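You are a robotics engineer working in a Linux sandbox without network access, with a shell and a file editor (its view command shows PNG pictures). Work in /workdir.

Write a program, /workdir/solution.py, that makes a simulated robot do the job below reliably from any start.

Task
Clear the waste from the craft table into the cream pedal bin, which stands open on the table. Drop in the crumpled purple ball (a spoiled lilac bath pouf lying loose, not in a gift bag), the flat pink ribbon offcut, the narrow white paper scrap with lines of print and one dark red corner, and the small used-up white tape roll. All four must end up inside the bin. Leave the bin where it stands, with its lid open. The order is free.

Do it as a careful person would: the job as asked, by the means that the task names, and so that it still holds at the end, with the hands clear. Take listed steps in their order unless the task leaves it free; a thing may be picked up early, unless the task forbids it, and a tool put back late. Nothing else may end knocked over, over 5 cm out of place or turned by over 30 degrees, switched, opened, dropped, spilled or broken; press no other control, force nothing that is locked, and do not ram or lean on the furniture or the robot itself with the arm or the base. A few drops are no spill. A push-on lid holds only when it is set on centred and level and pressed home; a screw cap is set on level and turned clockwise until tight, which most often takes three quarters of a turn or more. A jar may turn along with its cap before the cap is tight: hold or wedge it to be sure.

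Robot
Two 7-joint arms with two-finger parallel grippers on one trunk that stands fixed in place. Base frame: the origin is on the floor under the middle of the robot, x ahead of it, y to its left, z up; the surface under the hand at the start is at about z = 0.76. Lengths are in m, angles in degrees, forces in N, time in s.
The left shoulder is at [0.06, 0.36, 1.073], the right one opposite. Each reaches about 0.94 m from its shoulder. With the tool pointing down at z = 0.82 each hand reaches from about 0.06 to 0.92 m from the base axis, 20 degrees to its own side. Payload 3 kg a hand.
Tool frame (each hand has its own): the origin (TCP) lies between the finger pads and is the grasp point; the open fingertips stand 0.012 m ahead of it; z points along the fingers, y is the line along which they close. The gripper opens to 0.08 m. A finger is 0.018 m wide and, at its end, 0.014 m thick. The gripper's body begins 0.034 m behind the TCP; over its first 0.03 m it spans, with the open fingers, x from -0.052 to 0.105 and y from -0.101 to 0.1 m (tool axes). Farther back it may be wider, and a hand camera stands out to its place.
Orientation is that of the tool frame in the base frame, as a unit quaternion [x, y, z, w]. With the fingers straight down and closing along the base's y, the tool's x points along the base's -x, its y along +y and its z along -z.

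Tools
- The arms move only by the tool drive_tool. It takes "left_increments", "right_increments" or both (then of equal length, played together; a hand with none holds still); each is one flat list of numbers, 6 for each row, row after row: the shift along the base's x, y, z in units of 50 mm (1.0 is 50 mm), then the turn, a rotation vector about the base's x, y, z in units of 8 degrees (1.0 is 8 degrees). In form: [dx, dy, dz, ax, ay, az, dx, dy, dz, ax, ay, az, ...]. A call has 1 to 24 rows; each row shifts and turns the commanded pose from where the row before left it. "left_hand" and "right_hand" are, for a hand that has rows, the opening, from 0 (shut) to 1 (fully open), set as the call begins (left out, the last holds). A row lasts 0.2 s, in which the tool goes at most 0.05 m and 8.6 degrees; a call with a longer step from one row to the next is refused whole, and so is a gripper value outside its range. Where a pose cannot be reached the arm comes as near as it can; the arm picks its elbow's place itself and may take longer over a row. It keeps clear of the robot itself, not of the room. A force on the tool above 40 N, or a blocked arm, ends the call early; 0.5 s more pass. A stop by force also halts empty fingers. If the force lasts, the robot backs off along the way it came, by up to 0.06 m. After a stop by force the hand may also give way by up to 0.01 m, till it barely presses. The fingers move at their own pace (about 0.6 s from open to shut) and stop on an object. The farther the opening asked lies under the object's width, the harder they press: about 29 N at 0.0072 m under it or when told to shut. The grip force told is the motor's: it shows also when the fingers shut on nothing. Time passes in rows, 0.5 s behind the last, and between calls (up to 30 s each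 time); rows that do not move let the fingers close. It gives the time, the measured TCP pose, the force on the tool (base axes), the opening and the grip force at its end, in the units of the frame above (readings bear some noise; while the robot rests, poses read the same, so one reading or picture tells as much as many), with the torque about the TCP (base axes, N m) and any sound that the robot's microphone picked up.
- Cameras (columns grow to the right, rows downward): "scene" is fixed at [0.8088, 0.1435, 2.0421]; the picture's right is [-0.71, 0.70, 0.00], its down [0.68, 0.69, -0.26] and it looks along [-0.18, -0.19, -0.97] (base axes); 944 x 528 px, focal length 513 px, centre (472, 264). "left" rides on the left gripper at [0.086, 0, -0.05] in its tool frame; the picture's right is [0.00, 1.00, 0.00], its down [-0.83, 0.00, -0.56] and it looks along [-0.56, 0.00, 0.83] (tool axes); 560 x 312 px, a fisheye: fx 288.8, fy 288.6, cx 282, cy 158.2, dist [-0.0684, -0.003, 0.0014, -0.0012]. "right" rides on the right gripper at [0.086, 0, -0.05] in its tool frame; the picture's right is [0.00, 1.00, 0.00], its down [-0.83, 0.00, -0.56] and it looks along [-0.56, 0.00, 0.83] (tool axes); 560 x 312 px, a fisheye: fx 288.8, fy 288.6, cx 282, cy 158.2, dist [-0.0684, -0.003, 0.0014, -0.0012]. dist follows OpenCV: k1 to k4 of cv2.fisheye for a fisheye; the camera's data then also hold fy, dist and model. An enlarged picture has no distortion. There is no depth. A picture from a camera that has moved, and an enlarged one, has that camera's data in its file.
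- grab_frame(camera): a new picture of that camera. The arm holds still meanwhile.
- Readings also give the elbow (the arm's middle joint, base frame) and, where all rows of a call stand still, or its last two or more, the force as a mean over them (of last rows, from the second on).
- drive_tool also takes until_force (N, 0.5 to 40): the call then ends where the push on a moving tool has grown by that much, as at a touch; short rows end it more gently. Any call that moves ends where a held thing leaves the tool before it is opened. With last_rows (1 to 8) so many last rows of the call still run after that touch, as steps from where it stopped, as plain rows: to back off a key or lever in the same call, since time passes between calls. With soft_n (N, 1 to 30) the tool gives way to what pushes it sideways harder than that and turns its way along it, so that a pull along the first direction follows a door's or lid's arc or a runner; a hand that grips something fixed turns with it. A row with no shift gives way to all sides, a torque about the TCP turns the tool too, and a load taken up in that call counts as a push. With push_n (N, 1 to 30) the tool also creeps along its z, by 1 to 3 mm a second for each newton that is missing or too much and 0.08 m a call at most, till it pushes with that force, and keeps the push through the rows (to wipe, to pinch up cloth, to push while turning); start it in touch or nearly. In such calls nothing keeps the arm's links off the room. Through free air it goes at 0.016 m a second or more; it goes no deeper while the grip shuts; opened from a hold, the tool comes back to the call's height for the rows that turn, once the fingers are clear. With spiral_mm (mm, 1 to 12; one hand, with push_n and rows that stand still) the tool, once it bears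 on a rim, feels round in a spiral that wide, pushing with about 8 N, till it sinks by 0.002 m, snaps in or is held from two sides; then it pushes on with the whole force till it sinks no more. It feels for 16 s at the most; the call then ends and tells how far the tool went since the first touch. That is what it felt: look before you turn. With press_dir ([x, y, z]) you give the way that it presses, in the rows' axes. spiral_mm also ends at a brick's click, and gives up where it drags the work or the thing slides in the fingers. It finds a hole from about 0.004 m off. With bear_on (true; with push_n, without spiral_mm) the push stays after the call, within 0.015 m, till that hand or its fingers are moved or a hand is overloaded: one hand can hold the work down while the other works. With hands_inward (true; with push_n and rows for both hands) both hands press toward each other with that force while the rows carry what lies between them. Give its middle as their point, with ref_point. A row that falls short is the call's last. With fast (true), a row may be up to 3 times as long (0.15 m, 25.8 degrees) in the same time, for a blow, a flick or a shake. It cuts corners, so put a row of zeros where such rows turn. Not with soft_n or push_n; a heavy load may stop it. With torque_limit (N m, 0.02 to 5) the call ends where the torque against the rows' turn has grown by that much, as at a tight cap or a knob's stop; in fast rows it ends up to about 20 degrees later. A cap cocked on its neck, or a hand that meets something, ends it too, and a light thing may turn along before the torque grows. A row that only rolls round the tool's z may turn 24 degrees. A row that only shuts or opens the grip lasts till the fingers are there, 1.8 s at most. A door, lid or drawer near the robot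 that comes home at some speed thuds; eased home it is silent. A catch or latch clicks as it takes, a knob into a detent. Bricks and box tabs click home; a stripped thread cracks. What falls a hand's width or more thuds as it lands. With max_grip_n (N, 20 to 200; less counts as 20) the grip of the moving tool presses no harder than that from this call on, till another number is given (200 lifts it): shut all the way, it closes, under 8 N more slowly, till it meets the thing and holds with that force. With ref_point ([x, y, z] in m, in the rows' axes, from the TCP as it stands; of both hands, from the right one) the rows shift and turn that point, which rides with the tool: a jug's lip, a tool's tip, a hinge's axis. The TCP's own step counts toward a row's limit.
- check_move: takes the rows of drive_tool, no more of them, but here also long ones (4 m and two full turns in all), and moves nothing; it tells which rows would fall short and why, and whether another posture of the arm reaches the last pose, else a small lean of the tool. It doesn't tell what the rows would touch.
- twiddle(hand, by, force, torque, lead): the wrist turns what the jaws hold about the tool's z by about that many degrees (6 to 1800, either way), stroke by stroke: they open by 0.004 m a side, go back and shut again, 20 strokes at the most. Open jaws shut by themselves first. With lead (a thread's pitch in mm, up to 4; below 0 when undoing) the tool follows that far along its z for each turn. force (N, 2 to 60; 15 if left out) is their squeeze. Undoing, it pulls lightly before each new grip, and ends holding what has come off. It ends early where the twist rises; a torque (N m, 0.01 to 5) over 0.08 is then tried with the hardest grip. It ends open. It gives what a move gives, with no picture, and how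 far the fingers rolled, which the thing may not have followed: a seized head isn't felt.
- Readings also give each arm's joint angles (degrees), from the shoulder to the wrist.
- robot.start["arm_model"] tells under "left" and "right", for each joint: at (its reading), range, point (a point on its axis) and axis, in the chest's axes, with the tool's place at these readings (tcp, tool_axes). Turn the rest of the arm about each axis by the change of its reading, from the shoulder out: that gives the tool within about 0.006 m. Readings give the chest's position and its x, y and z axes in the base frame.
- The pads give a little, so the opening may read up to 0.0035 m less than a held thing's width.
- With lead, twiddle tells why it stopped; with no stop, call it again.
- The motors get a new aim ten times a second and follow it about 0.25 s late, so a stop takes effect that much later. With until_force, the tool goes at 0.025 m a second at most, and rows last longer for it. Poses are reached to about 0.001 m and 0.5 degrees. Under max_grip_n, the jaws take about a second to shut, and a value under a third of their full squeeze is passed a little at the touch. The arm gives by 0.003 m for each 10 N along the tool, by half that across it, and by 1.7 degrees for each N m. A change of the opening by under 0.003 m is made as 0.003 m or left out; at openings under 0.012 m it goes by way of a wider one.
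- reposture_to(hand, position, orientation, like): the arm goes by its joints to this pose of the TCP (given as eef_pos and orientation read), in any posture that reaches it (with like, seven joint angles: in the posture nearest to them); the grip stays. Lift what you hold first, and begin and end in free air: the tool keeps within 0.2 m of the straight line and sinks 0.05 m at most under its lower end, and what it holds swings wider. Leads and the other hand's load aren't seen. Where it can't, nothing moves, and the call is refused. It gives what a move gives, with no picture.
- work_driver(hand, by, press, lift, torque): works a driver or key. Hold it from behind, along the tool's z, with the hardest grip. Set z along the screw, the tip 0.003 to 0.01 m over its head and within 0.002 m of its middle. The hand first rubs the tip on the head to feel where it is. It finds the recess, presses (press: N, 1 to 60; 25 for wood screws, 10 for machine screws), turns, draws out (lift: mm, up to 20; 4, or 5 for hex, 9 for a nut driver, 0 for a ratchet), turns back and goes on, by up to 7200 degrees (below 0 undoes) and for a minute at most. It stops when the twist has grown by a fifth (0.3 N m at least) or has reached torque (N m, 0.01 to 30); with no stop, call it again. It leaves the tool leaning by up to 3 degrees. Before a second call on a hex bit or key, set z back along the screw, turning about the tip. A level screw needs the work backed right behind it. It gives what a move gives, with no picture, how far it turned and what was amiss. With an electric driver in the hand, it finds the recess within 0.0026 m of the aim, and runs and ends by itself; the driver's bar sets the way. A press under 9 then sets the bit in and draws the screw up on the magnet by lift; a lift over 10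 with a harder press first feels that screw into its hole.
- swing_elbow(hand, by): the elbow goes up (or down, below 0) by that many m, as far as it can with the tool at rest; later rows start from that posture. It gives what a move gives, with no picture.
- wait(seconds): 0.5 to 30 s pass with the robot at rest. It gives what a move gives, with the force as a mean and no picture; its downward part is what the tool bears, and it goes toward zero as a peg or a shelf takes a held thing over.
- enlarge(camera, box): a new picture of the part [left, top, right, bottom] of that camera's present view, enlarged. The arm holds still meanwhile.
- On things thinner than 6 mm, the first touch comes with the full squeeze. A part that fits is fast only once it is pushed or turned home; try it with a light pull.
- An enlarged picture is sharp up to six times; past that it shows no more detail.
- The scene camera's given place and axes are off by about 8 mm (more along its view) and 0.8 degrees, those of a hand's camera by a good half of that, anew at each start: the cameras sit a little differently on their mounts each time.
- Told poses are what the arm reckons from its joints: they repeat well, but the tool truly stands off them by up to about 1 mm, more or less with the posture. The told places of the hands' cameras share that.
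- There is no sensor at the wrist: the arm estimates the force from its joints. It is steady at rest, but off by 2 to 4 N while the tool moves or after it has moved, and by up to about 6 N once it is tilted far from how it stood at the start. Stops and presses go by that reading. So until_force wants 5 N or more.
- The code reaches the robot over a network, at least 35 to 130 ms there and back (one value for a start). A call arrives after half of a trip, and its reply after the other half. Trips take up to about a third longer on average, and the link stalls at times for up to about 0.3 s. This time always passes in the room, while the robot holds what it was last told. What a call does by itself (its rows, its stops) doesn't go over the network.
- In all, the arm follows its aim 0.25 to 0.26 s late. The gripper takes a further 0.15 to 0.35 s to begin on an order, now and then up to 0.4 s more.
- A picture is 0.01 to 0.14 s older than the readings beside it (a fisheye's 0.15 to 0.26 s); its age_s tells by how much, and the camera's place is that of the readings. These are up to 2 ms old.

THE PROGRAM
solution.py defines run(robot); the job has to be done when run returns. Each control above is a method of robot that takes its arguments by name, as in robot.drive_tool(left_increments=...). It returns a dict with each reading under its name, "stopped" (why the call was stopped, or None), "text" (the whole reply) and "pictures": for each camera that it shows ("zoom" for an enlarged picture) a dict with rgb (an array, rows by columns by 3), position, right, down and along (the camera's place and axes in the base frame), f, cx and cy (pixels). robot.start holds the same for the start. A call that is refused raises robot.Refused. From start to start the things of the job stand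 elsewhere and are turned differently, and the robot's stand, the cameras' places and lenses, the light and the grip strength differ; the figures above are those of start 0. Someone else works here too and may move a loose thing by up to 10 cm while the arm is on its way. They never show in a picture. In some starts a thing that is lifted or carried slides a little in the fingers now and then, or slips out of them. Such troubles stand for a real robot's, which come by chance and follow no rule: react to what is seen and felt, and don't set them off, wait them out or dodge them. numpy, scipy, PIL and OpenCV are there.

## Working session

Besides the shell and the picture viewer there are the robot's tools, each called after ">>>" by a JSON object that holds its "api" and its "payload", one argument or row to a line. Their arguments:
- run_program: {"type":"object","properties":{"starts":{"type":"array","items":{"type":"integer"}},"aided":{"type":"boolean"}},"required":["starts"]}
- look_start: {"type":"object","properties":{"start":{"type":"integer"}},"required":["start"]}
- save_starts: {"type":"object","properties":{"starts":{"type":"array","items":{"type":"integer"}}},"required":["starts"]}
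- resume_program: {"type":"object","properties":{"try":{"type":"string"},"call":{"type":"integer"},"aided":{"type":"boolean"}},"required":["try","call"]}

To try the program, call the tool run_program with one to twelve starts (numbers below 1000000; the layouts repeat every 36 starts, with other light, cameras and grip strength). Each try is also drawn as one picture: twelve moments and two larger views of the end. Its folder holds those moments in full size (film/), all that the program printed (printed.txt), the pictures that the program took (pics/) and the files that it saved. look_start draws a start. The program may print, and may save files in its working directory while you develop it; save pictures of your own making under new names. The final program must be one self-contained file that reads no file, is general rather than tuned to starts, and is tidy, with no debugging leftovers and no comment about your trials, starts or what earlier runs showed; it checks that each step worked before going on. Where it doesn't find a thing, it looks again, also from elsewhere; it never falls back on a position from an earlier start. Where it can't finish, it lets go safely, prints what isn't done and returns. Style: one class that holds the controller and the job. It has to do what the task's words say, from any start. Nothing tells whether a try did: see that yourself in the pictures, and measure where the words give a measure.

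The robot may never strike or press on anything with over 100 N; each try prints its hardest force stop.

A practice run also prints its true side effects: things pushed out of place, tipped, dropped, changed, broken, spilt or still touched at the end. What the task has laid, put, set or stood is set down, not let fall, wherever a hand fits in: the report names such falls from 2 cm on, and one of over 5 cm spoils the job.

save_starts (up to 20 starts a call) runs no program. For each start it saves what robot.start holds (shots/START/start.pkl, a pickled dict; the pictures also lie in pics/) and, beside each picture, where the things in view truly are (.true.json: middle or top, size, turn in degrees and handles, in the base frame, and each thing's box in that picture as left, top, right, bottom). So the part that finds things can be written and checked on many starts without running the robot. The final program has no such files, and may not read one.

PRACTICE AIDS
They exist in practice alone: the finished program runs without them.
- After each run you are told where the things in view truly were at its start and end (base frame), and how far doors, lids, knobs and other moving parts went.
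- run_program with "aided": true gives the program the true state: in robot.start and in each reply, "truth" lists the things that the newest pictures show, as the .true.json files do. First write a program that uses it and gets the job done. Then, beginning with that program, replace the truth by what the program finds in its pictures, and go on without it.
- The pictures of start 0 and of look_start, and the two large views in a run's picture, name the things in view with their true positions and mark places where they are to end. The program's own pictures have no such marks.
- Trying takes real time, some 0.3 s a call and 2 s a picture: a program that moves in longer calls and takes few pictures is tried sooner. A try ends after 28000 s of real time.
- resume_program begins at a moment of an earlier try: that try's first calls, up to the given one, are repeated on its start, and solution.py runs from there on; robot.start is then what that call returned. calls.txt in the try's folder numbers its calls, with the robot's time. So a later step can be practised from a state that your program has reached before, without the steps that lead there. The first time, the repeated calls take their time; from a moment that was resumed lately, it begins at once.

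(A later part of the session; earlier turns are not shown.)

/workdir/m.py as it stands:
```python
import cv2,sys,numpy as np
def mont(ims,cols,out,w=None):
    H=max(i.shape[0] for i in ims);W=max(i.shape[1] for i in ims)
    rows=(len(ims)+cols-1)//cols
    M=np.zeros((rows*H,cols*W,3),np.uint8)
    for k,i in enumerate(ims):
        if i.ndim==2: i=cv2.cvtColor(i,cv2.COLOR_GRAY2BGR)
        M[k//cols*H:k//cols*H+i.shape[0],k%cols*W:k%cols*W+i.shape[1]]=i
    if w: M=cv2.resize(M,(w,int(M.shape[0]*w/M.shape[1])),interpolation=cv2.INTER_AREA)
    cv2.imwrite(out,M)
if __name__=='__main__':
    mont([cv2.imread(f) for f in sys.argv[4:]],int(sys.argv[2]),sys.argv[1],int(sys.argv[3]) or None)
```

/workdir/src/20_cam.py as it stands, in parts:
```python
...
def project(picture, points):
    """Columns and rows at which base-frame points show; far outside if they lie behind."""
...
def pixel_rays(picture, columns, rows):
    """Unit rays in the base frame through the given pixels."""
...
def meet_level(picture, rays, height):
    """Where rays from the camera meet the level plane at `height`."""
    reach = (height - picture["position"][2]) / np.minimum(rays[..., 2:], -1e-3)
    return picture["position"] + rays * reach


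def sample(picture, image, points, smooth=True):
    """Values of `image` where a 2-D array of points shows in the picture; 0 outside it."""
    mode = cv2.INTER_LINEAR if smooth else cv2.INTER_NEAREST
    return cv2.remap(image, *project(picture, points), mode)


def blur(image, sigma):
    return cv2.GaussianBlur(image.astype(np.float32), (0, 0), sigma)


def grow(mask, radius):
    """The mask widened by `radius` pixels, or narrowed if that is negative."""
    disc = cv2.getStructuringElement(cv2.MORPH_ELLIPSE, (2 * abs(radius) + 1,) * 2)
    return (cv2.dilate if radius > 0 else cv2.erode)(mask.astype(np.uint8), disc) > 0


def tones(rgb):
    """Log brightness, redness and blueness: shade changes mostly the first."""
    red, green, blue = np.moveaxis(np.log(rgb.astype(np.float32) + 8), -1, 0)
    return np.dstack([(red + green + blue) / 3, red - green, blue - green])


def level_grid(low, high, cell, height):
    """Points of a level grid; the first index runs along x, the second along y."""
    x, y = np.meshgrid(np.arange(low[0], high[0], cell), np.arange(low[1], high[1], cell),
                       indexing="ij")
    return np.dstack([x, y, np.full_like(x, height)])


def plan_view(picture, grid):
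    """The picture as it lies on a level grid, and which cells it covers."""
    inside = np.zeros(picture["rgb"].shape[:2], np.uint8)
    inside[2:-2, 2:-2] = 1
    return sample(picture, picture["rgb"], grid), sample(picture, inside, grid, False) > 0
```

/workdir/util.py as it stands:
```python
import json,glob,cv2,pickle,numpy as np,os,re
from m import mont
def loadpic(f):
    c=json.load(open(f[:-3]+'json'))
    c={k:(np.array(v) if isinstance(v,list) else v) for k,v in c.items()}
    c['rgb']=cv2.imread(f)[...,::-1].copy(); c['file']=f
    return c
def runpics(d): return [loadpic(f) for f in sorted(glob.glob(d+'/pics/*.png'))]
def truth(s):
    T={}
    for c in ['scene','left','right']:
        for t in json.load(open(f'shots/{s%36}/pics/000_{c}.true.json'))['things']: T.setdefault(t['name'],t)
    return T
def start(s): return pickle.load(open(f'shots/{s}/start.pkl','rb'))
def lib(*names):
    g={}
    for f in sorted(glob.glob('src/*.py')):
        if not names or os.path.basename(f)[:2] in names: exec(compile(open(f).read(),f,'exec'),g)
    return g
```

View /workdir/v/a.png

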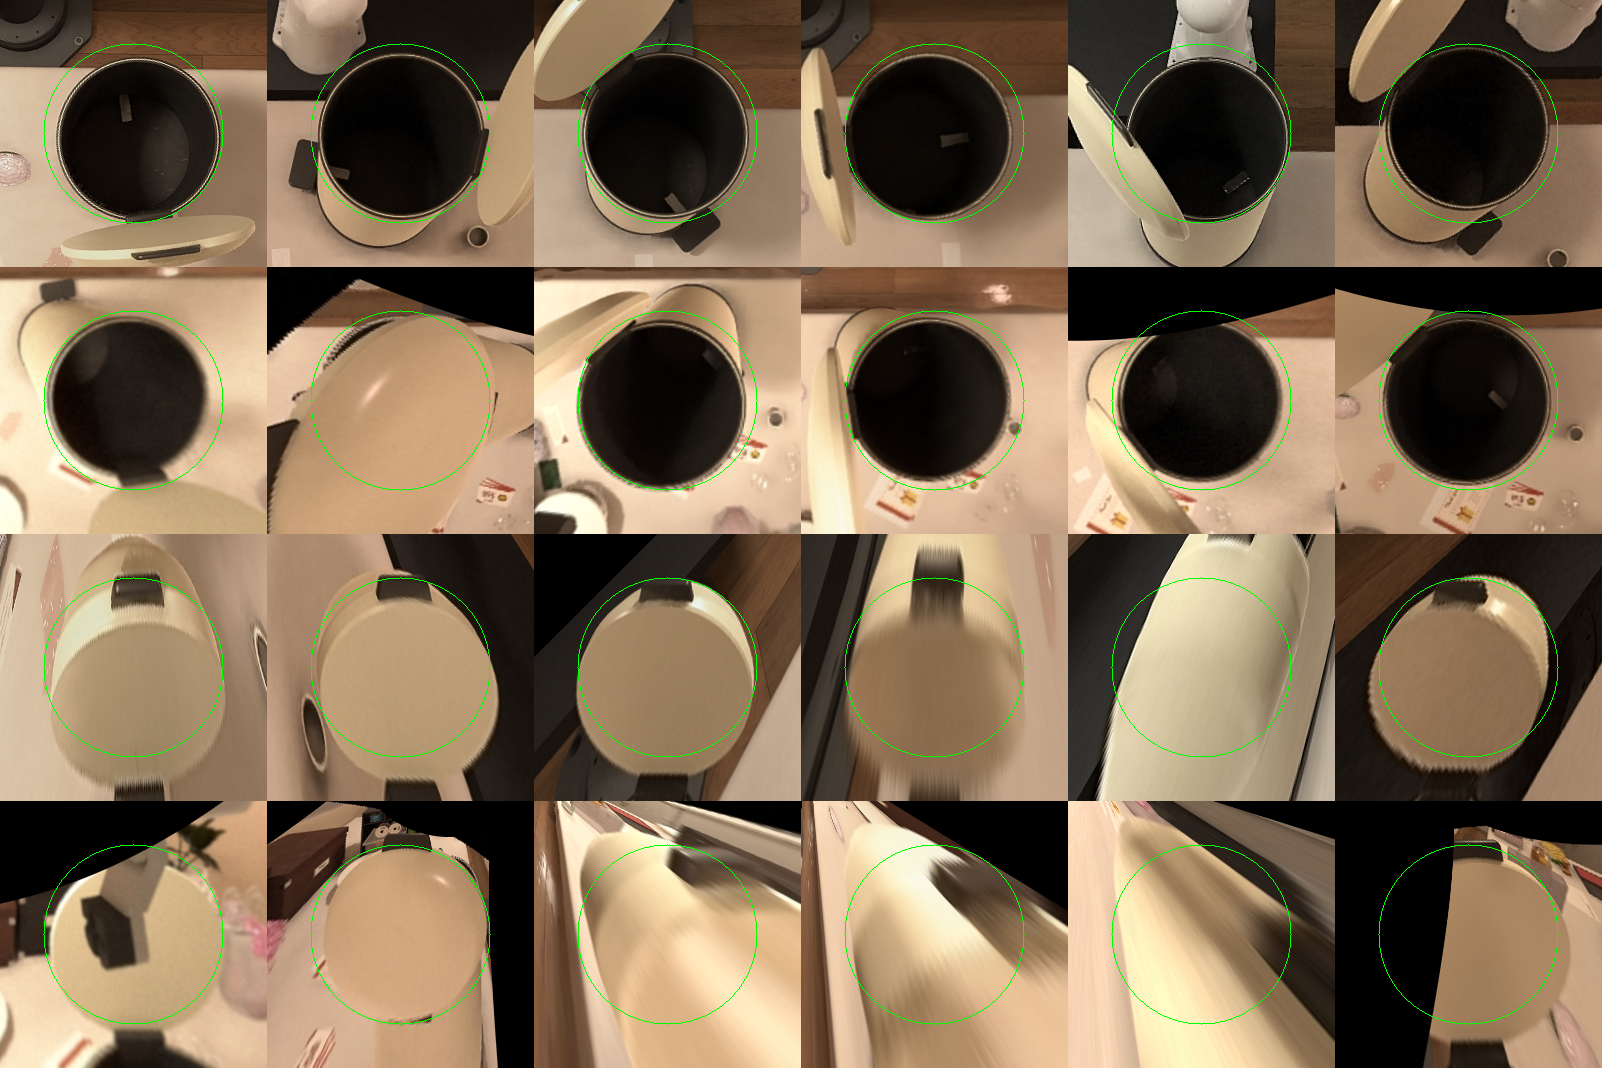

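```bash
cd /workdir; cat > src/05_const.py <<'E'
TABLE_Z = 0.76
BIN_RADIUS, RIM_Z = 0.125, 1.105
LID_RADIUS, LID_OFFSET, LID_Z, LID_LEAN = 0.132, 0.148, 1.236, np.radians(4)

E
cat > src/30_bin.py <<'E'
# ---------------------------------------------------------------------- bin
def find_rim(picture, low, high):
    """Score and middle of the best dark mouth within a thin bright ring, at the rim's height."""
    cell = 0.003
    grid = level_grid(np.subtract(low, 0.14), np.add(high, 0.14), cell, RIM_Z)
    rgb, covered = plan_view(picture, grid)
    light = tones(blur(rgb, 0.5))[..., 0]
    table = np.percentile(tones(picture["rgb"][::4, ::4])[..., 0], 80)
    radius = np.hypot(*np.mgrid[-46:47, -46:47]) * cell

    def ring_mean(image, inner, outer):
        ring = ((radius >= inner) & (radius < outer)).astype(np.float32)
        return cv2.filter2D((image * covered).astype(np.float32), -1, ring / ring.sum(),
                            borderType=cv2.BORDER_CONSTANT)

    dark = np.clip((table - light - 0.7) / 0.7, 0, 1)
    line = np.clip((light - blur(light, 2.0)) / 0.25, -1, 1)
    score = (ring_mean(line, 0.118, 0.1225) - ring_mean(line, 0.110, 0.115)) / 2
    score *= np.minimum(ring_mean(dark, 0, 0.1), ring_mean(dark, 0.1, 0.113))
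    score = blur(score, 0.6)
    best = np.unravel_index(score.argmax(), score.shape)
    return float(score[best]), grid[best][:2]


def lid_axes(azimuth):
    """The open lid's outward normal and its sideways and upward directions."""
    out = np.array([np.cos(azimuth), np.sin(azimuth), 0])
    up = np.array([0, 0, 1.0])
    lean_c, lean_s = np.cos(LID_LEAN), np.sin(LID_LEAN)
    return np.array([lean_c * out - lean_s * up, np.cross(up, out), lean_s * out + lean_c * up])


def lid_middle(centre, azimuth):
    return np.array([centre[0] + LID_OFFSET * np.cos(azimuth),
                     centre[1] + LID_OFFSET * np.sin(azimuth), LID_Z])


def lid_scores(picture, centre, azimuths):
    """How well a cream disc with a dark handle on top explains the picture, at each azimuth."""
    light, red, blue = np.moveaxis(tones(blur(picture["rgb"], 1.0)), -1, 0)
    bright = light > np.percentile(light, 65)
    yellow = -blue - 1.5 * red
    cream = np.clip((yellow - np.median(yellow[bright]) - 0.04) / 0.08, 0, 1)
    dark = np.clip((np.median(light[bright]) - light - 0.6) / 0.4, 0, 1)
    cream = (cream * (1 - dark)).astype(np.float32)
    turn = np.radians(np.arange(-30, 211, 8))
    disc = np.array([(side, radius * np.cos(a), radius * np.sin(a))
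                     for side in (-0.008, 0.004) for radius in (0.06, 0.1, 0.12) for a in turn])
    handle = np.array([(-0.011, across, 0.131) for across in np.linspace(-0.03, 0.03, 9)])
    parts = [np.array([lid_middle(centre, a) + part @ lid_axes(a) for a in azimuths])
             for part in (disc, handle)]
    on_disc = sample(picture, cream, parts[0]).mean(1)
    return on_disc * (1 + 0.5 * sample(picture, dark.astype(np.float32), parts[1]).mean(1))

E
cat > t.py <<'E'
from util import *
globals().update(lib())
az=np.radians(np.arange(0,360,1.))
def test(p,s,tag):
    T=truth(s); c=np.array(T['pedal bin']['centre'][:2]); l=np.array(T['pedal bin lid']['centre'][:2])-c; a=np.degrees(np.arctan2(l[1],l[0]))
    sc,e=find_rim(p,(0.2,-0.8),(0.9,0.8)); ls=lid_scores(p,e,az); b=ls.argmax()
    far=np.abs((np.arange(360)-b+180)%360-180)>25
    return f'{s}{tag} {sc:.2f} {np.round((e-c)*1000).astype(int)} lid {(b-a+180)%360-180:.0f} {ls[b]:.2f}/{ls[far].max():.2f}'
print(' | '.join(test(start(s)['pictures']['scene'],s,'') for s in range(40)))
for s in [27,18,14,31,1,8]:
    P=runpics(f'runs/008_start{s}')
    print(' | '.join(x for x in (test(p,s,p['file'].split('_')[-1][0]) for p in P[3:4]+P[8:]) if float(x.split()[1])>0.15))
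E
python3 t.py
```

```text
0 0.63 [-11   3] lid 5 0.16/0.12 | 1 0.24 [9 8] lid -10 0.68/0.39 | 2 0.11 [-7 10] lid -28 0.03/0.03 | 3 0.52 [-13   4] lid -4 0.45/0.26 | 4 0.37 [ 5 15] lid 4 0.36/0.30 | 5 0.55 [-1 -3] lid -7 0.18/0.10 | 6 0.26 [ 3 12] lid -5 0.26/0.13 | 7 0.29 [-2 -4] lid 1 0.28/0.22 | 8 0.45 [-8 -2] lid 1 0.13/0.11 | 9 0.20 [  2 -18] lid 16 0.07/0.05 | 10 0.43 [  5 -14] lid 8 0.14/0.08 | 11 0.48 [7 7] lid -1 0.32/0.15 | 12 0.54 [-23   6] lid 1 0.43/0.25 | 13 0.64 [-6 -8] lid 0 0.19/0.10 | 14 0.58 [ 2 -2] lid 1 0.38/0.20 | 15 0.26 [ 1 -2] lid -144 0.30/0.25 | 16 0.49 [-10  -5] lid -0 0.60/0.26 | 17 0.31 [-13 -17] lid 3 0.76/0.42 | 18 0.63 [3 1] lid 5 0.23/0.13 | 19 0.61 [10 -5] lid 2 0.68/0.42 | 20 0.37 [-18 -19] lid -8 0.21/0.07 | 21 0.23 [-14   1] lid 1 0.34/0.24 | 22 0.47 [-8 -5] lid -1 0.43/0.21 | 23 0.24 [-18   2] lid -5 0.63/0.24 | 24 0.44 [15  3] lid -4 0.36/0.15 | 25 0.57 [ -4 -14] lid -6 0.12/0.09 | 26 0.62 [ 2 -4] lid 2 0.44/0.28 | 27 0.51 [7 7] lid 1 0.53/0.26 | 28 0.29 [13  6] lid -29 0.02/0.02 | 29 0.45 [11 -2] lid -1 0.87/0.42 | 30 0.37 [-4  6] lid -93 0.41/0.33 | 31 0.34 [ 5 -8] lid 0 0.71/0.30 | 32 0.29 [15 -5] lid -6 0.31/0.15 | 33 0.49 [19  0] lid -3 0.43/0.21 | 34 0.43 [-1 -2] lid 0 0.54/0.39 | 35 0.37 [-10  -8] lid -8 0.65/0.40 | 36 0.58 [16  0] lid 0 0.15/0.09 | 37 0.35 [0 2] lid -1 0.40/0.21 | 38 0.40 [-1  7] lid 60 0.12/0.09 | 39 0.62 [-13   4] lid -1 0.65/0.34
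27s 0.51 [7 7] lid 1 0.62/0.23 | 27r 0.49 [-5 -2] lid -14 0.04/0.03 | 27z 0.51 [-5 -5] lid -56 0.62/0.53 | 27l 0.43 [ 4 -5] lid 130 0.16/0.14 | 27z 0.50 [ 1 -2] lid 1 0.32/0.24 | 27l 0.49 [ 1 -5] lid -132 0.12/0.08 | 27z 0.45 [ 1 -5] lid 9 0.63/0.52 | 27l 0.39 [-2 -5] lid -89 0.08/0.05 | 27z 0.44 [-2 -5] lid -61 0.59/0.53
18s 0.65 [3 1] lid -1 0.82/0.45 | 18r 0.65 [-3  4] lid -1 0.13/0.12 | 18z 0.62 [-3  4] lid -25 0.12/0.11 | 18r 0.17 [-6  1] lid -24 0.43/0.39 | 18z 0.41 [-6  1] lid -74 0.03/0.02 | 18r 0.34 [-6 -2] lid -2 0.53/0.17 | 18z 0.73 [-6 -2] lid 2 0.20/0.11
14s 0.58 [ 2 -2] lid 2 0.42/0.24 | 14l 0.51 [ 17 -23] lid 179 0.05/0.03 | 14z 0.41 [ 17 -20] lid -180 0.06/0.04 | 14l 0.47 [  8 -14] lid -157 0.13/0.12 | 14z 0.43 [  8 -14] lid 11 0.05/0.04 | 14l 0.40 [ 8 -8] lid -19 0.41/0.29 | 14z 0.42 [ 8 -8] lid -21 0.38/0.28
31s 0.60 [ 5 -8] lid 1 0.74/0.31 | 31l 0.54 [  5 -17] lid -95 0.20/0.12 | 31z 0.48 [  5 -14] lid -96 0.08/0.05 | 31l 0.58 [ 2 -8] lid 0 0.22/0.19 | 31z 0.57 [ 2 -8] lid 105 0.05/0.04 | 31l 0.51 [-1 -8] lid -8 0.76/0.38 | 31z 0.50 [ 2 -8] lid -9 0.94/0.43
1s 0.35 [9 8] lid -9 0.79/0.40 | 1l 0.59 [ 0 -1] lid -2 0.19/0.13 | 1z 0.61 [ 0 -1] lid -1 0.06/0.05 | 1l 0.17 [-3 -1] lid 0 0.15/0.10 | 1z 0.36 [ 0 -1] lid -11 0.07/0.05 | 1l 0.45 [ 0 -1] lid -5 0.60/0.31 | 1z 0.58 [0 2] lid 1 0.74/0.46
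8s 0.45 [-8 -2] lid 53 0.29/0.28 | 8r 0.19 [-8 -2] lid 1 0.05/0.04 | 8z 0.23 [-5 -2] lid 2 0.18/0.18 | 8r 0.30 [-5 -2] lid 5 0.59/0.33 | 8z 0.33 [-2 -2] lid 1 1.14/0.51 | 8l 0.57 [  4 -14] lid -92 0.10/0.10 | 8z 0.51 [  4 -11] lid -105 0.05/0.04 | 8l 0.47 [ 1 -8] lid 180 0.07/0.07 | 8z 0.56 [ 1 -8] lid 167 0.07/0.07 | 8l 0.44 [ 1 -2] lid 2 0.19/0.12 | 8z 0.36 [ 1 -2] lid 44 0.03/0.02
```

```bash
cd /workdir; python3 - <<'E'
s=open('src/30_bin.py').read()
s=s[:s.index('def lid_scores')]+'''def lid_outline(picture, centre, azimuth):
    """The outline of the open lid in the picture, as an array of pixel positions."""
    turn = np.radians(np.arange(0, 360, 10))
    shell = np.array([(side, radius * np.cos(a), radius * np.sin(a))
                      for side, radius in LID_PROFILE for a in turn])
    pixels = project(picture, lid_middle(centre, azimuth) + shell @ lid_axes(azimuth))
    return cv2.convexHull(np.stack(pixels, 1))[:, 0]


def find_lid(picture, centre):
    """Score and azimuth of the open lid: a plain bright shape with a dark handle on top."""
    image = tones(blur(picture["rgb"], 1.0)) * np.float32([1, 3, 3])
    light = image[..., 0]
    dark = np.clip((np.percentile(light, 80) - light - 0.6) / 0.4, 0, 1).astype(np.float32)
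    handle = np.array([(-0.008, across, 0.133) for across in np.linspace(-0.03, 0.03, 9)])
    pixel = picture["f"] / (picture["position"][2] - LID_Z)

    def read(values, places):
        return cv2.remap(values, places[None].astype(np.float32), None, cv2.INTER_LINEAR,
                         borderMode=cv2.BORDER_REPLICATE)[0]

    scores = []
    for azimuth in np.radians(np.arange(360)):
        outline = lid_outline(picture, centre, azimuth)
        outline = np.vstack([outline, outline[:1]])
        run = np.r_[0, np.cumsum(np.linalg.norm(np.diff(outline, axis=0), axis=1))]
        along = np.linspace(0, run[-1], 80, endpoint=False)
        edge = np.stack([np.interp(along, run, outline[:, k]) for k in (0, 1)], 1)
        normal = (np.roll(edge, -1, 0) - np.roll(edge, 1, 0))[:, ::-1] * [1, -1]
        normal *= 0.006 * pixel / np.linalg.norm(normal, axis=1, keepdims=True)
        step = np.linalg.norm(read(image, edge + normal) - read(image, edge - normal), axis=1)
        contrast = np.clip(step / 0.3, 0, 1) * (1 - read(dark, edge - normal))
        grip = np.stack(project(picture, lid_middle(centre, azimuth) + handle @ lid_axes(azimuth)), 1)
        scores.append(contrast.mean() + 0.2 * read(dark, grip).mean())
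    scores = ndimage.gaussian_filter1d(np.array(scores), 1.5, mode="wrap")
    return float(scores.max()), np.radians(scores.argmax()), scores

'''
open('src/30_bin.py','w').write(s)
open('src/05_const.py','a').write('LID_PROFILE = ((-0.018, 0.127), (-0.004, 0.127), (0.008, 0.095), (0.016, 0.04))   # depth, radius\n\n')
E
cat > t.py <<'E'
from util import *
globals().update(lib())
ims=[]
def test(p,s,tag,draw=False):
    T=truth(s); c=np.array(T['pedal bin']['centre'][:2]); l=np.array(T['pedal bin lid']['centre'][:2])-c; a=np.degrees(np.arctan2(l[1],l[0]))
    sc,e=find_rim(p,(0.2,-0.8),(0.9,0.8)); _,_,ls=find_lid(p,e); b=ls.argmax()
    far=np.abs((np.arange(360)-b+180)%360-180)>20
    if draw:
        im=p['rgb'][...,::-1].copy(); o=lid_outline(p,e,np.radians(a)); m=o.mean(0).astype(int)
        im=cv2.resize(cv2.getRectSubPix(im,(260,260),(float(m[0]),float(m[1]))),None,fx=1,fy=1)
        cv2.polylines(im,[np.round((o-m+129.5)*8).astype(np.int32)],True,(0,255,0),1,cv2.LINE_AA,3); ims.append(im)
    return f'{s}{tag} {(b-a+180)%360-180:.0f} {ls[b]:.2f}/{ls[far].max():.2f}'
print(' | '.join(test(start(s)['pictures']['scene'],s,'',s in (2,3,4,5,6,7)) for s in range(40)))
print(' | '.join(test(runpics(f'runs/008_start{s}')[3],s,'',True) for s in [27,18,14,31,1,8]))
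mont(ims,6,'v/a.png')
E
python3 t.py
```

```text
0 0 0.84/0.52 | 1 0 0.72/0.64 | 2 1 0.64/0.52 | 3 2 0.75/0.64 | 4 -0 0.78/0.55 | 5 30 0.63/0.57 | 6 1 0.85/0.47 | 7 0 0.74/0.51 | 8 1 0.89/0.51 | 9 -2 0.74/0.50 | 10 1 0.86/0.51 | 11 -0 0.66/0.54 | 12 -1 1.06/0.52 | 13 -1 0.73/0.61 | 14 1 1.00/0.55 | 15 -0 0.76/0.53 | 16 1 0.75/0.60 | 17 0 0.77/0.46 | 18 -1 0.97/0.63 | 19 1 1.01/0.57 | 20 -4 0.62/0.48 | 21 -61 0.60/0.55 | 22 -0 0.73/0.58 | 23 1 0.82/0.60 | 24 -0 0.68/0.63 | 25 -0 0.86/0.50 | 26 0 0.84/0.63 | 27 -0 0.96/0.57 | 28 -0 0.81/0.54 | 29 0 0.81/0.59 | 30 2 1.07/0.70 | 31 0 0.74/0.50 | 32 -0 0.91/0.61 | 33 -1 0.87/0.59 | 34 1 0.86/0.67 | 35 0 0.87/0.63 | 36 -1 0.98/0.53 | 37 0 0.87/0.48 | 38 3 0.88/0.58 | 39 0 0.93/0.54
27 -0 0.96/0.57 | 18 -1 0.95/0.54 | 14 1 0.99/0.54 | 31 0 0.74/0.51 | 1 -1 0.75/0.49 | 8 1 0.90/0.48
```

View /workdir/v/a.png

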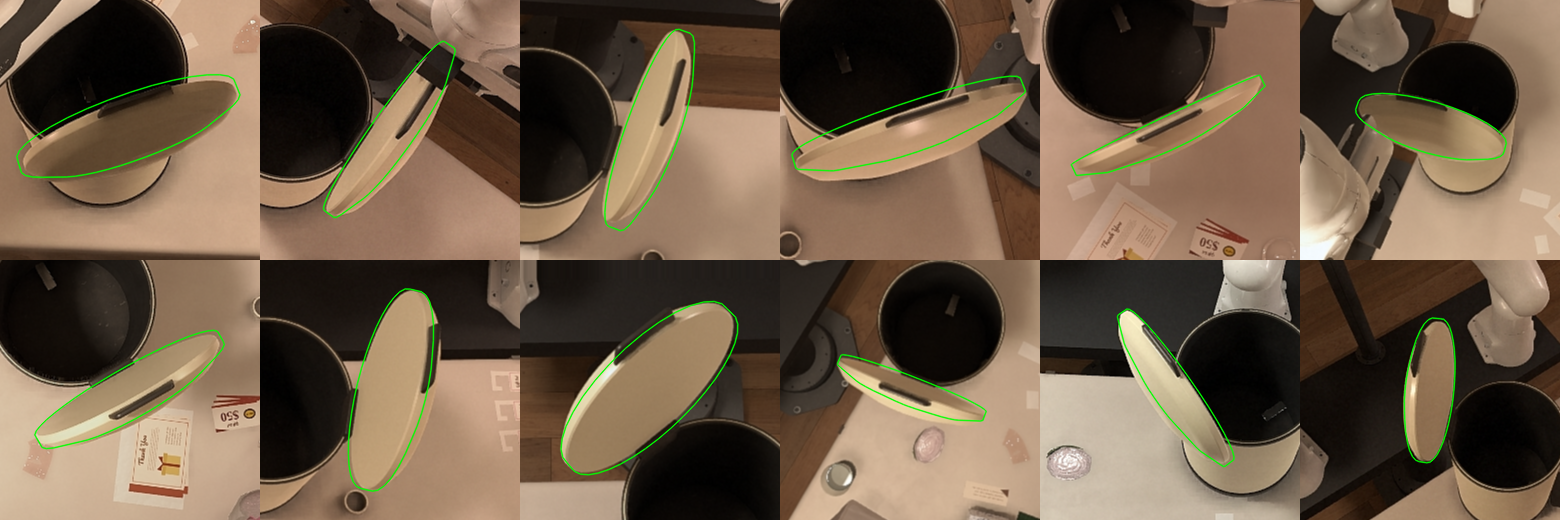

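```bash
cd /workdir; cat > t2.py <<'E'
from util import *
from scipy import optimize
G=lib(); globals().update(G)
D=[]
for s in range(40):
    p=start(s)['pictures']['scene']; T=truth(s); c=np.array(T['pedal bin']['centre'][:2]); l=np.array(T['pedal bin lid']['centre'][:2])-c
    image = tones(blur(p["rgb"], 1.0)) * np.float32([1, 3, 3]); light=image[...,0]
    dark = np.clip((np.percentile(light, 80) - light - 0.6) / 0.4, 0, 1).astype(np.float32)
    D.append((p,find_rim(p,(0.2,-0.8),(0.9,0.8))[1],np.arctan2(l[1],l[0]),image,dark))
def read(v,pl): return cv2.remap(v, pl[None].astype(np.float32), None, cv2.INTER_LINEAR,borderMode=cv2.BORDER_REPLICATE)[0]
def f(x):
    x=x/1000
    G['LID_Z']=1.236+x[0]; G['LID_PROFILE']=((x[1],x[2]),(x[3],x[2]),(x[4],0.095),(x[5],0.04)); t=0
    for p,e,a,image,dark in D:
        outline=lid_outline(p,e,a); outline = np.vstack([outline, outline[:1]])
        run = np.r_[0, np.cumsum(np.linalg.norm(np.diff(outline, axis=0), axis=1))]
        along = np.linspace(0, run[-1], 80, endpoint=False)
        edge = np.stack([np.interp(along, run, outline[:, k]) for k in (0, 1)], 1)
        normal = (np.roll(edge, -1, 0) - np.roll(edge, 1, 0))[:, ::-1] * [1, -1]
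        normal *= 0.004 * p["f"] / (p["position"][2] - 1.236) / np.linalg.norm(normal, axis=1, keepdims=True)
        step = np.linalg.norm(read(image, edge + normal) - read(image, edge - normal), axis=1)
        t+=(np.clip(step / 0.3, 0, 1) * (1 - read(dark, edge - normal))).mean()
    return -t/len(D)
x0=np.array([0,-15,125,0,12,20.]); r=optimize.minimize(f,x0,method='Nelder-Mead',options=dict(initial_simplex=np.vstack([x0,x0+4*np.eye(6)]),maxfev=500)); print(f(x0),r.fun,r.x); f(r.x)
def g(y):
    handle = np.array([(y[0]/1000, across, y[1]/1000) for across in np.linspace(-0.03, 0.03, 9)])
    return -np.mean([read(dark,np.stack(project(p, lid_middle(e, a) + handle @ lid_axes(a)), 1)).mean() for p,e,a,image,dark in D])
print(optimize.brute(g,[(-20,10),(115,145)],Ns=16,full_output=True,finish=None)[:2])
E
python3 t2.py
```

```text
-0.6494924 -0.7185128331184387 [ -7.81375426 -14.92689698 124.22632609  -3.70685997  10.6590159
  26.51903666]
(array([-14., 145.]), np.float32(-0.68085206))
```

```bash
cd /workdir; cat > src/05_const.py <<'E'
TABLE_Z = 0.76
BIN_RADIUS, RIM_Z = 0.125, 1.107
LID_RADIUS, LID_OFFSET, LID_Z, LID_LEAN = 0.14, 0.148, 1.23, np.radians(4)
LID_PROFILE = ((-0.015, 0.124), (-0.003, 0.124), (0.011, 0.095), (0.025, 0.04))   # depth, radius

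E
sed -i 's/(-0.008, across, 0.133)/(-0.013, across, 0.141)/; s/0.2 \* read(dark, grip)/0.3 * read(dark, grip)/' src/30_bin.py; python3 t.py
```

```text
0 1 1.17/0.70 | 1 -2 1.01/0.73 | 2 1 0.92/0.61 | 3 2 1.06/0.76 | 4 -65 0.71/0.68 | 5 -3 0.86/0.73 | 6 1 1.11/0.55 | 7 2 0.87/0.66 | 8 -0 1.16/0.66 | 9 0 0.86/0.60 | 10 0 1.21/0.61 | 11 1 0.65/0.54 | 12 -1 0.89/0.65 | 13 -1 0.90/0.75 | 14 0 1.17/0.69 | 15 1 1.05/0.69 | 16 1 0.81/0.66 | 17 0 1.05/0.60 | 18 -1 1.09/0.73 | 19 -0 0.87/0.62 | 20 -0 1.05/0.65 | 21 96 0.62/0.57 | 22 3 0.90/0.70 | 23 -2 0.82/0.69 | 24 1 0.76/0.62 | 25 1 1.12/0.61 | 26 -33 0.80/0.78 | 27 -1 1.16/0.67 | 28 -2 1.03/0.56 | 29 0 1.12/0.84 | 30 2 1.25/0.83 | 31 0 0.94/0.58 | 32 1 0.99/0.64 | 33 0 1.11/0.65 | 34 125 0.74/0.70 | 35 0 0.81/0.71 | 36 0 1.25/0.57 | 37 0 1.19/0.55 | 38 -0 1.02/0.75 | 39 0 1.08/0.66
27 -1 1.17/0.57 | 18 0 0.82/0.69 | 14 0 1.15/0.69 | 31 0 0.92/0.57 | 1 -2 1.02/0.63 | 8 -0 1.16/0.65
```

```bash
cd /workdir; cat > src/40_table.py <<'E'
# -------------------------------------------------------------------- table
def smooth_regions(picture):
    """Labels of the picture's regions that hold no sharp edge."""
    image = tones(picture["rgb"])
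    fine, coarse = blur(image, 1.3), blur(image, 4.0)
    slopes = [cv2.Sobel(part, -1, dx, 1 - dx) / 8 for part in (fine, fine - coarse) for dx in (0, 1)]
    edge = np.minimum(np.hypot(*slopes[:2]), 1.5 * np.hypot(*slopes[2:]))
    bright = fine[..., 0] > np.percentile(fine[..., 0], 60)
    grain = np.median(edge[bright], axis=0)
    limit = np.maximum(3.5 * grain, [0.008, 0.004, 0.004])
    smooth = grow((edge < limit).all(2) & (picture["rgb"].min(2) < 250), -2)
    return cv2.connectedComponents(smooth.astype(np.uint8), connectivity=4)[1]

E
cat > t3.py <<'E'
from util import *
globals().update(lib())
ims=[]
for s,idx in [(27,[12,15,16,22]),(18,[9,10,13,16]),(14,[12,13,16,21]),(1,[13,15,21,25])]:
    P=runpics(f'runs/008_start{s}')
    for i in idx:
        p=P[i]; L=smooth_regions(p); n=np.bincount(L.ravel()); n[0]=0; m=grow(L==n.argmax(),3)
        im=p['rgb'][...,::-1].copy(); im[m]=im[m]*0.6+np.array([0,100,0]); ims.append(cv2.resize(im,(400,int(400*im.shape[0]/im.shape[1])),interpolation=cv2.INTER_AREA))
mont(ims,4,'v/a.png')
E
python3 t3.py
```

```text
(no output)
```

View /workdir/v/a.png

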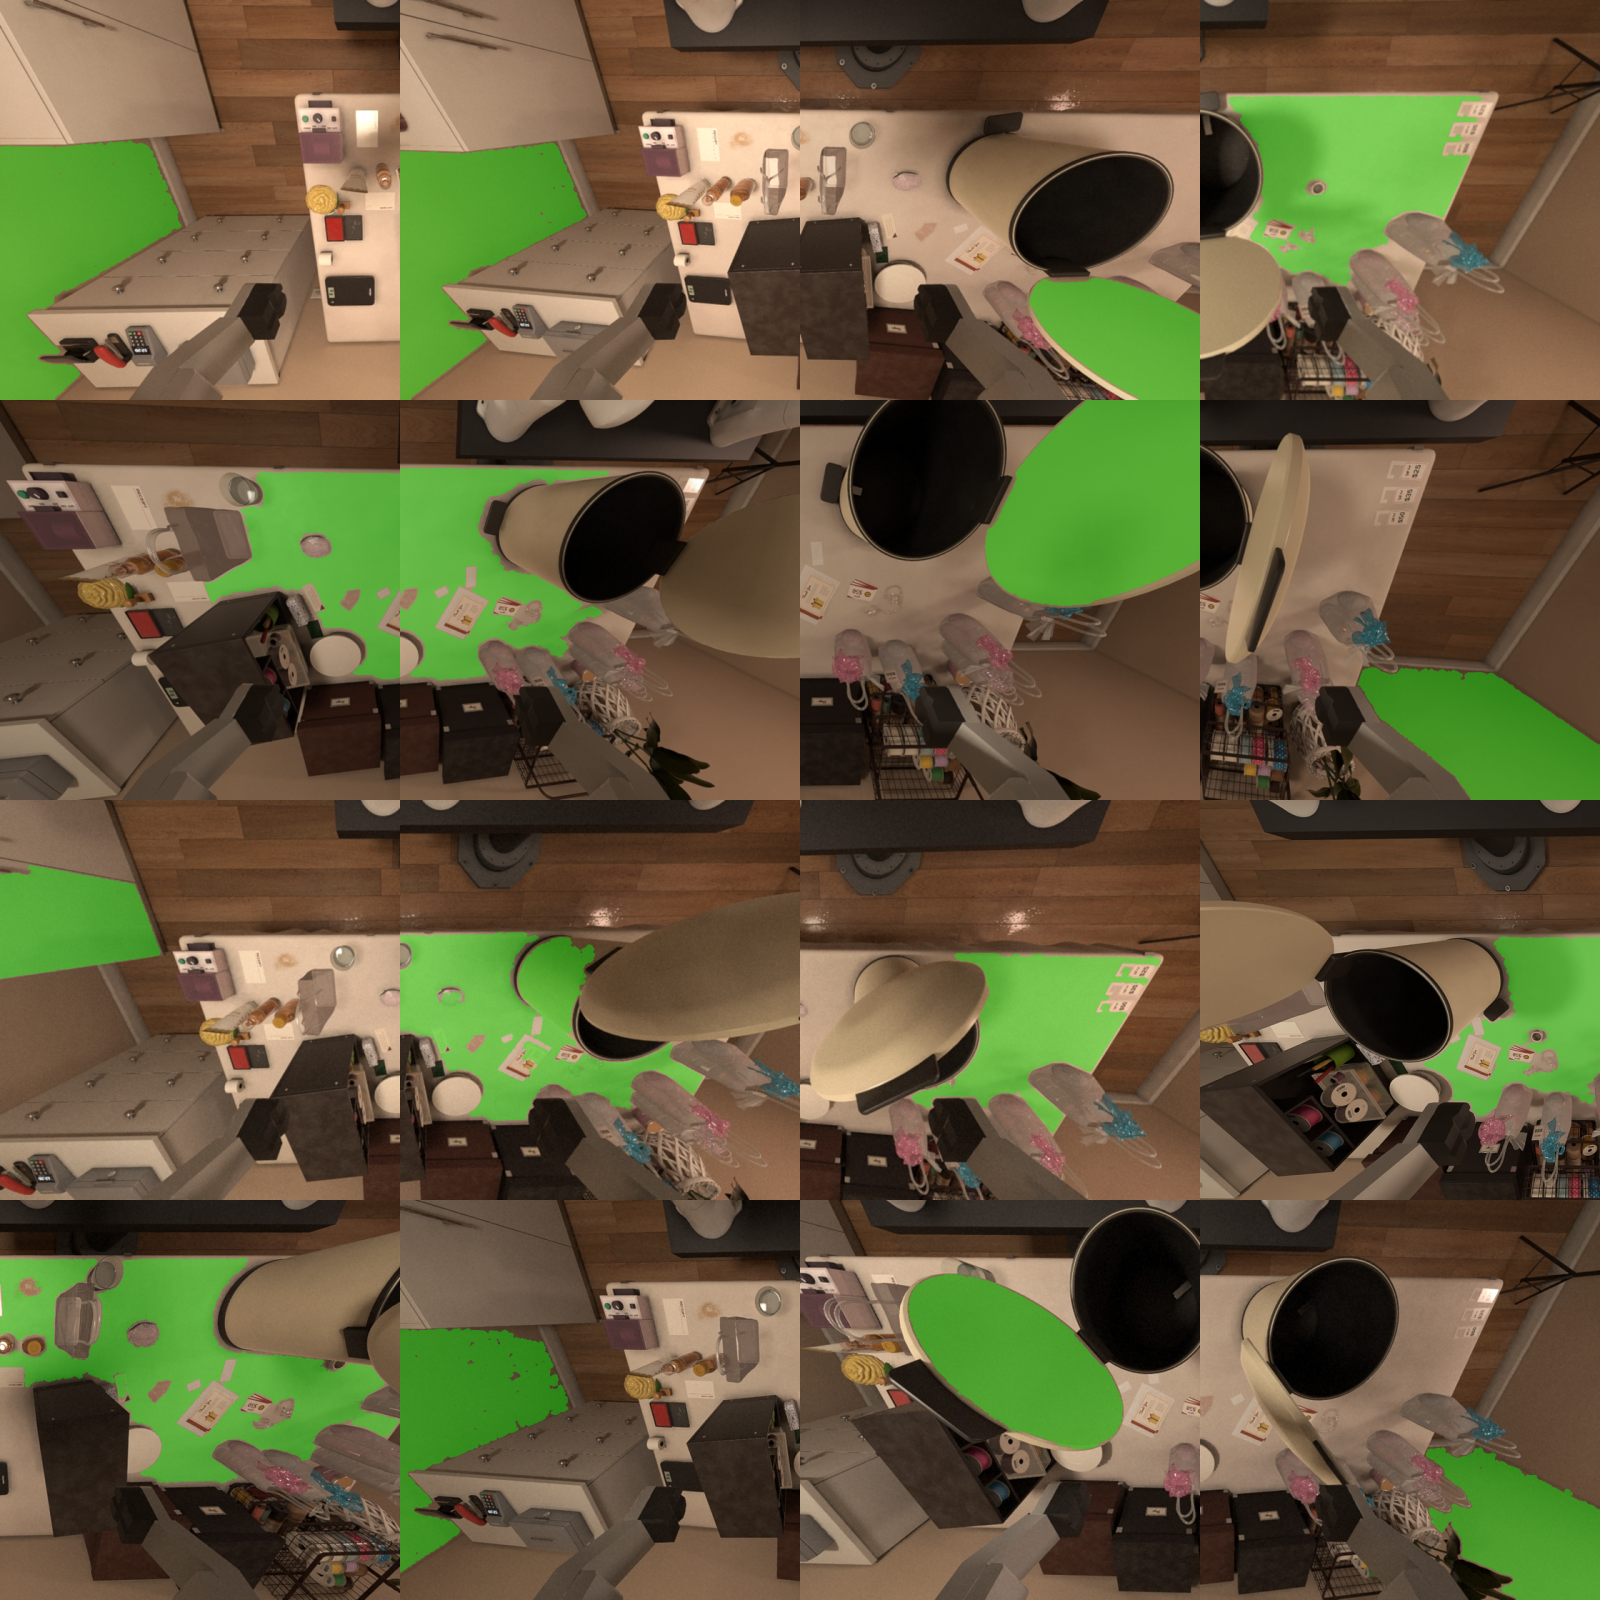

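```bash
cd /workdir; python3 - <<'E'
s=open('src/30_bin.py').read()
s=s.replace("np.clip(step / 0.3, 0, 1)","np.clip(step / 0.15, 0, 1)")
s=s.replace('''    scores = ndimage.gaussian_filter1d(np.array(scores), 1.5, mode="wrap")
''','''    radii, turn = np.meshgrid(np.arange(0.111, 0.129, 0.001), np.radians(np.arange(360)))
    ring = np.dstack([centre[0] + radii * np.cos(turn), centre[1] + radii * np.sin(turn),
                      np.full_like(radii, RIM_Z)])
    across = sample(picture, tones(picture["rgb"])[..., 0], ring)
    ridge = np.minimum(across[:, 3:-3] - across[:, :-6], across[:, 3:-3] - across[:, 6:]).max(1)
    hinge = 1 - ndimage.uniform_filter1d(np.clip(ridge / 0.2, 0, 1), 31, mode="wrap")
    scores = ndimage.gaussian_filter1d(np.array(scores) + 0.4 * hinge, 1.5, mode="wrap")
''')
open('src/30_bin.py','w').write(s)
E
python3 t.py
cat >> src/40_table.py <<'E'

def bin_mask(picture, centre, azimuth):
    """The pixels that the bin and its lid may cover."""
    rows, columns = np.indices(picture["rgb"].shape[:2])[:, ::4, ::4]
    rays = pixel_rays(picture, columns, rows)
    steps = np.arange(0.05, 1.5, 0.015)[:, None]
    points = picture["position"] + rays[:, :, None] * steps
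    hit = (bin_distance(points, centre, azimuth) < 0.015) & (points[..., 2] > TABLE_Z)
    return cv2.resize(hit.any(2).astype(np.uint8), picture["rgb"].shape[1::-1],
                      interpolation=cv2.INTER_NEAREST) > 0


def bin_distance(points, centre, azimuth):
    """Distance of points from the bin's body, its pedal and its open lid."""
    def slab(*excess):
        return (np.sqrt(sum(np.maximum(e, 0) ** 2 for e in excess))
                + np.minimum(np.maximum.reduce(excess), 0))

    x, y, z = points[..., 0] - centre[0], points[..., 1] - centre[1], points[..., 2]
    body = slab(np.hypot(x, y) - BIN_RADIUS, z - RIM_Z)
    out, across = x * np.cos(azimuth) + y * np.sin(azimuth), y * np.cos(azimuth) - x * np.sin(azimuth)
    pedal = slab(np.abs(out + 0.14) - 0.035, np.abs(across) - 0.045, z - TABLE_Z - 0.055)
    local = (points - lid_middle(centre, azimuth)) @ lid_axes(azimuth).T
    lid = slab(np.abs(local[..., 0] - 0.004) - 0.021,
               np.hypot(local[..., 1], local[..., 2]) - LID_RADIUS)
    return np.minimum(np.minimum(body, pedal), lid)


def bare_table(picture, covered, expected):
    """Pixels of bare table: the smooth region that best fills the `expected` pixels."""
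    labels = smooth_regions(picture, covered)
    hits = np.bincount(labels[expected], minlength=labels.max() + 1)
    hits[0] = 0
    region = labels == hits.argmax()
    if hits.max() < 0.01 * labels.size or hits.max() < 0.4 * region.sum():
        return np.zeros_like(covered)
    return grow(region, 4)


def column_heights(picture, bare, grid):
    """How tall a thing standing on each cell could be without hiding any bare table."""
    heights = np.zeros(grid.shape[:2], np.float32)
    rising = np.ones(grid.shape[:2], bool)
    for height in np.arange(0, CLUTTER_HEIGHT, MAP_CELL):
        rising &= sample(picture, bare.astype(np.uint8), grid + [0, 0, height], False) == 0
        heights[rising] = height + MAP_CELL
    return heights

E
sed -i 's/def smooth_regions(picture):/def smooth_regions(picture, covered):/; s/(picture\["rgb"\].min(2) < 250), -2)/(picture["rgb"].min(2) < 250) \& ~covered, -2)/' src/40_table.py
cat >> src/05_const.py <<'E'
CLUTTER_HEIGHT = 0.35       # what isn't seen to be lower is taken to be as tall as the bin
MAP_LOW, MAP_HIGH, MAP_CELL = (0.1, -1.15), (1.1, 1.15), 0.0075

E
cat > t3.py <<'E'
from util import *
globals().update(lib())
import time
ims=[]
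for s in [27,18,14,31,1,8]:
    P=runpics(f'runs/008_start{s}'); sc=P[3]
    _,c=find_rim(sc,(0.2,-0.8),(0.9,0.8)); az=find_lid(sc,c)[1]
    grid=level_grid(MAP_LOW,MAP_HIGH,MAP_CELL,TABLE_Z)
    def ground(p):
        r,cc=np.indices(p['rgb'].shape[:2]); return meet_level(p,pixel_rays(p,cc,r),TABLE_Z)
    g=ground(sc); l=tones(sc['rgb'])[...,0]
    bare=bare_table(sc,bin_mask(sc,c,az),(np.hypot(g[...,0]-c[0],g[...,1]-c[1])<0.6)&(l>np.percentile(l,60)))
    H=np.full(grid.shape[:2],CLUTTER_HEIGHT,np.float32); t=time.time()
    for p in P[8:]:
        if 'zoom' not in p['file']: continue
        exp=sample(sc,bare.astype(np.uint8),ground(p),False)>0
        b=bare_table(p,bin_mask(p,c,az),exp)
        H=np.minimum(H,column_heights(p,b,grid))
    print(time.time()-t)
    o=plan_view(sc,grid)[0][...,::-1]
    ims.append(cv2.resize(np.hstack([o,cv2.applyColorMap((H/0.36*255).astype(np.uint8),cv2.COLORMAP_JET)]),None,fx=1.5,fy=1.5))
mont(ims,2,'v/a.png')
E
python3 t3.py
```

```text
0 1 1.25/0.80 | 1 -2 1.49/1.14 | 2 -0 1.32/1.08 | 3 3 1.09/0.87 | 4 1 1.08/0.83 | 5 -5 1.33/1.09 | 6 1 1.60/1.00 | 7 1 1.44/1.19 | 8 -0 1.21/0.73 | 9 -1 1.10/0.97 | 10 0 1.43/0.80 | 11 22 0.97/0.94 | 12 -1 1.04/0.77 | 13 -7 1.02/0.95 | 14 0 1.48/0.82 | 15 1 1.53/1.24 | 16 1 1.01/0.76 | 17 0 1.55/1.13 | 18 -1 1.12/0.86 | 19 -0 0.94/0.80 | 20 -0 1.52/1.11 | 21 34 0.91/0.77 | 22 3 1.37/1.18 | 23 -2 1.36/1.23 | 24 1 1.09/0.81 | 25 1 1.22/0.71 | 26 0 0.96/0.96 | 27 -0 1.37/0.74 | 28 -1 1.39/0.92 | 29 0 1.17/0.95 | 30 2 1.39/0.96 | 31 0 1.32/1.03 | 32 1 1.20/0.96 | 33 0 1.25/0.83 | 34 86 0.98/0.88 | 35 -1 1.05/0.87 | 36 0 1.46/0.68 | 37 0 1.52/0.84 | 38 1 1.16/0.87 | 39 0 1.13/0.83
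27 -0 1.37/0.72 | 18 0 0.94/0.79 | 14 0 1.44/0.82 | 31 0 1.31/0.88 | 1 -2 1.52/1.07 | 8 -0 1.22/0.73
3.962175130844116
3.7510743141174316
4.099299430847168
4.06066632270813
4.049657344818115
3.885082721710205
```

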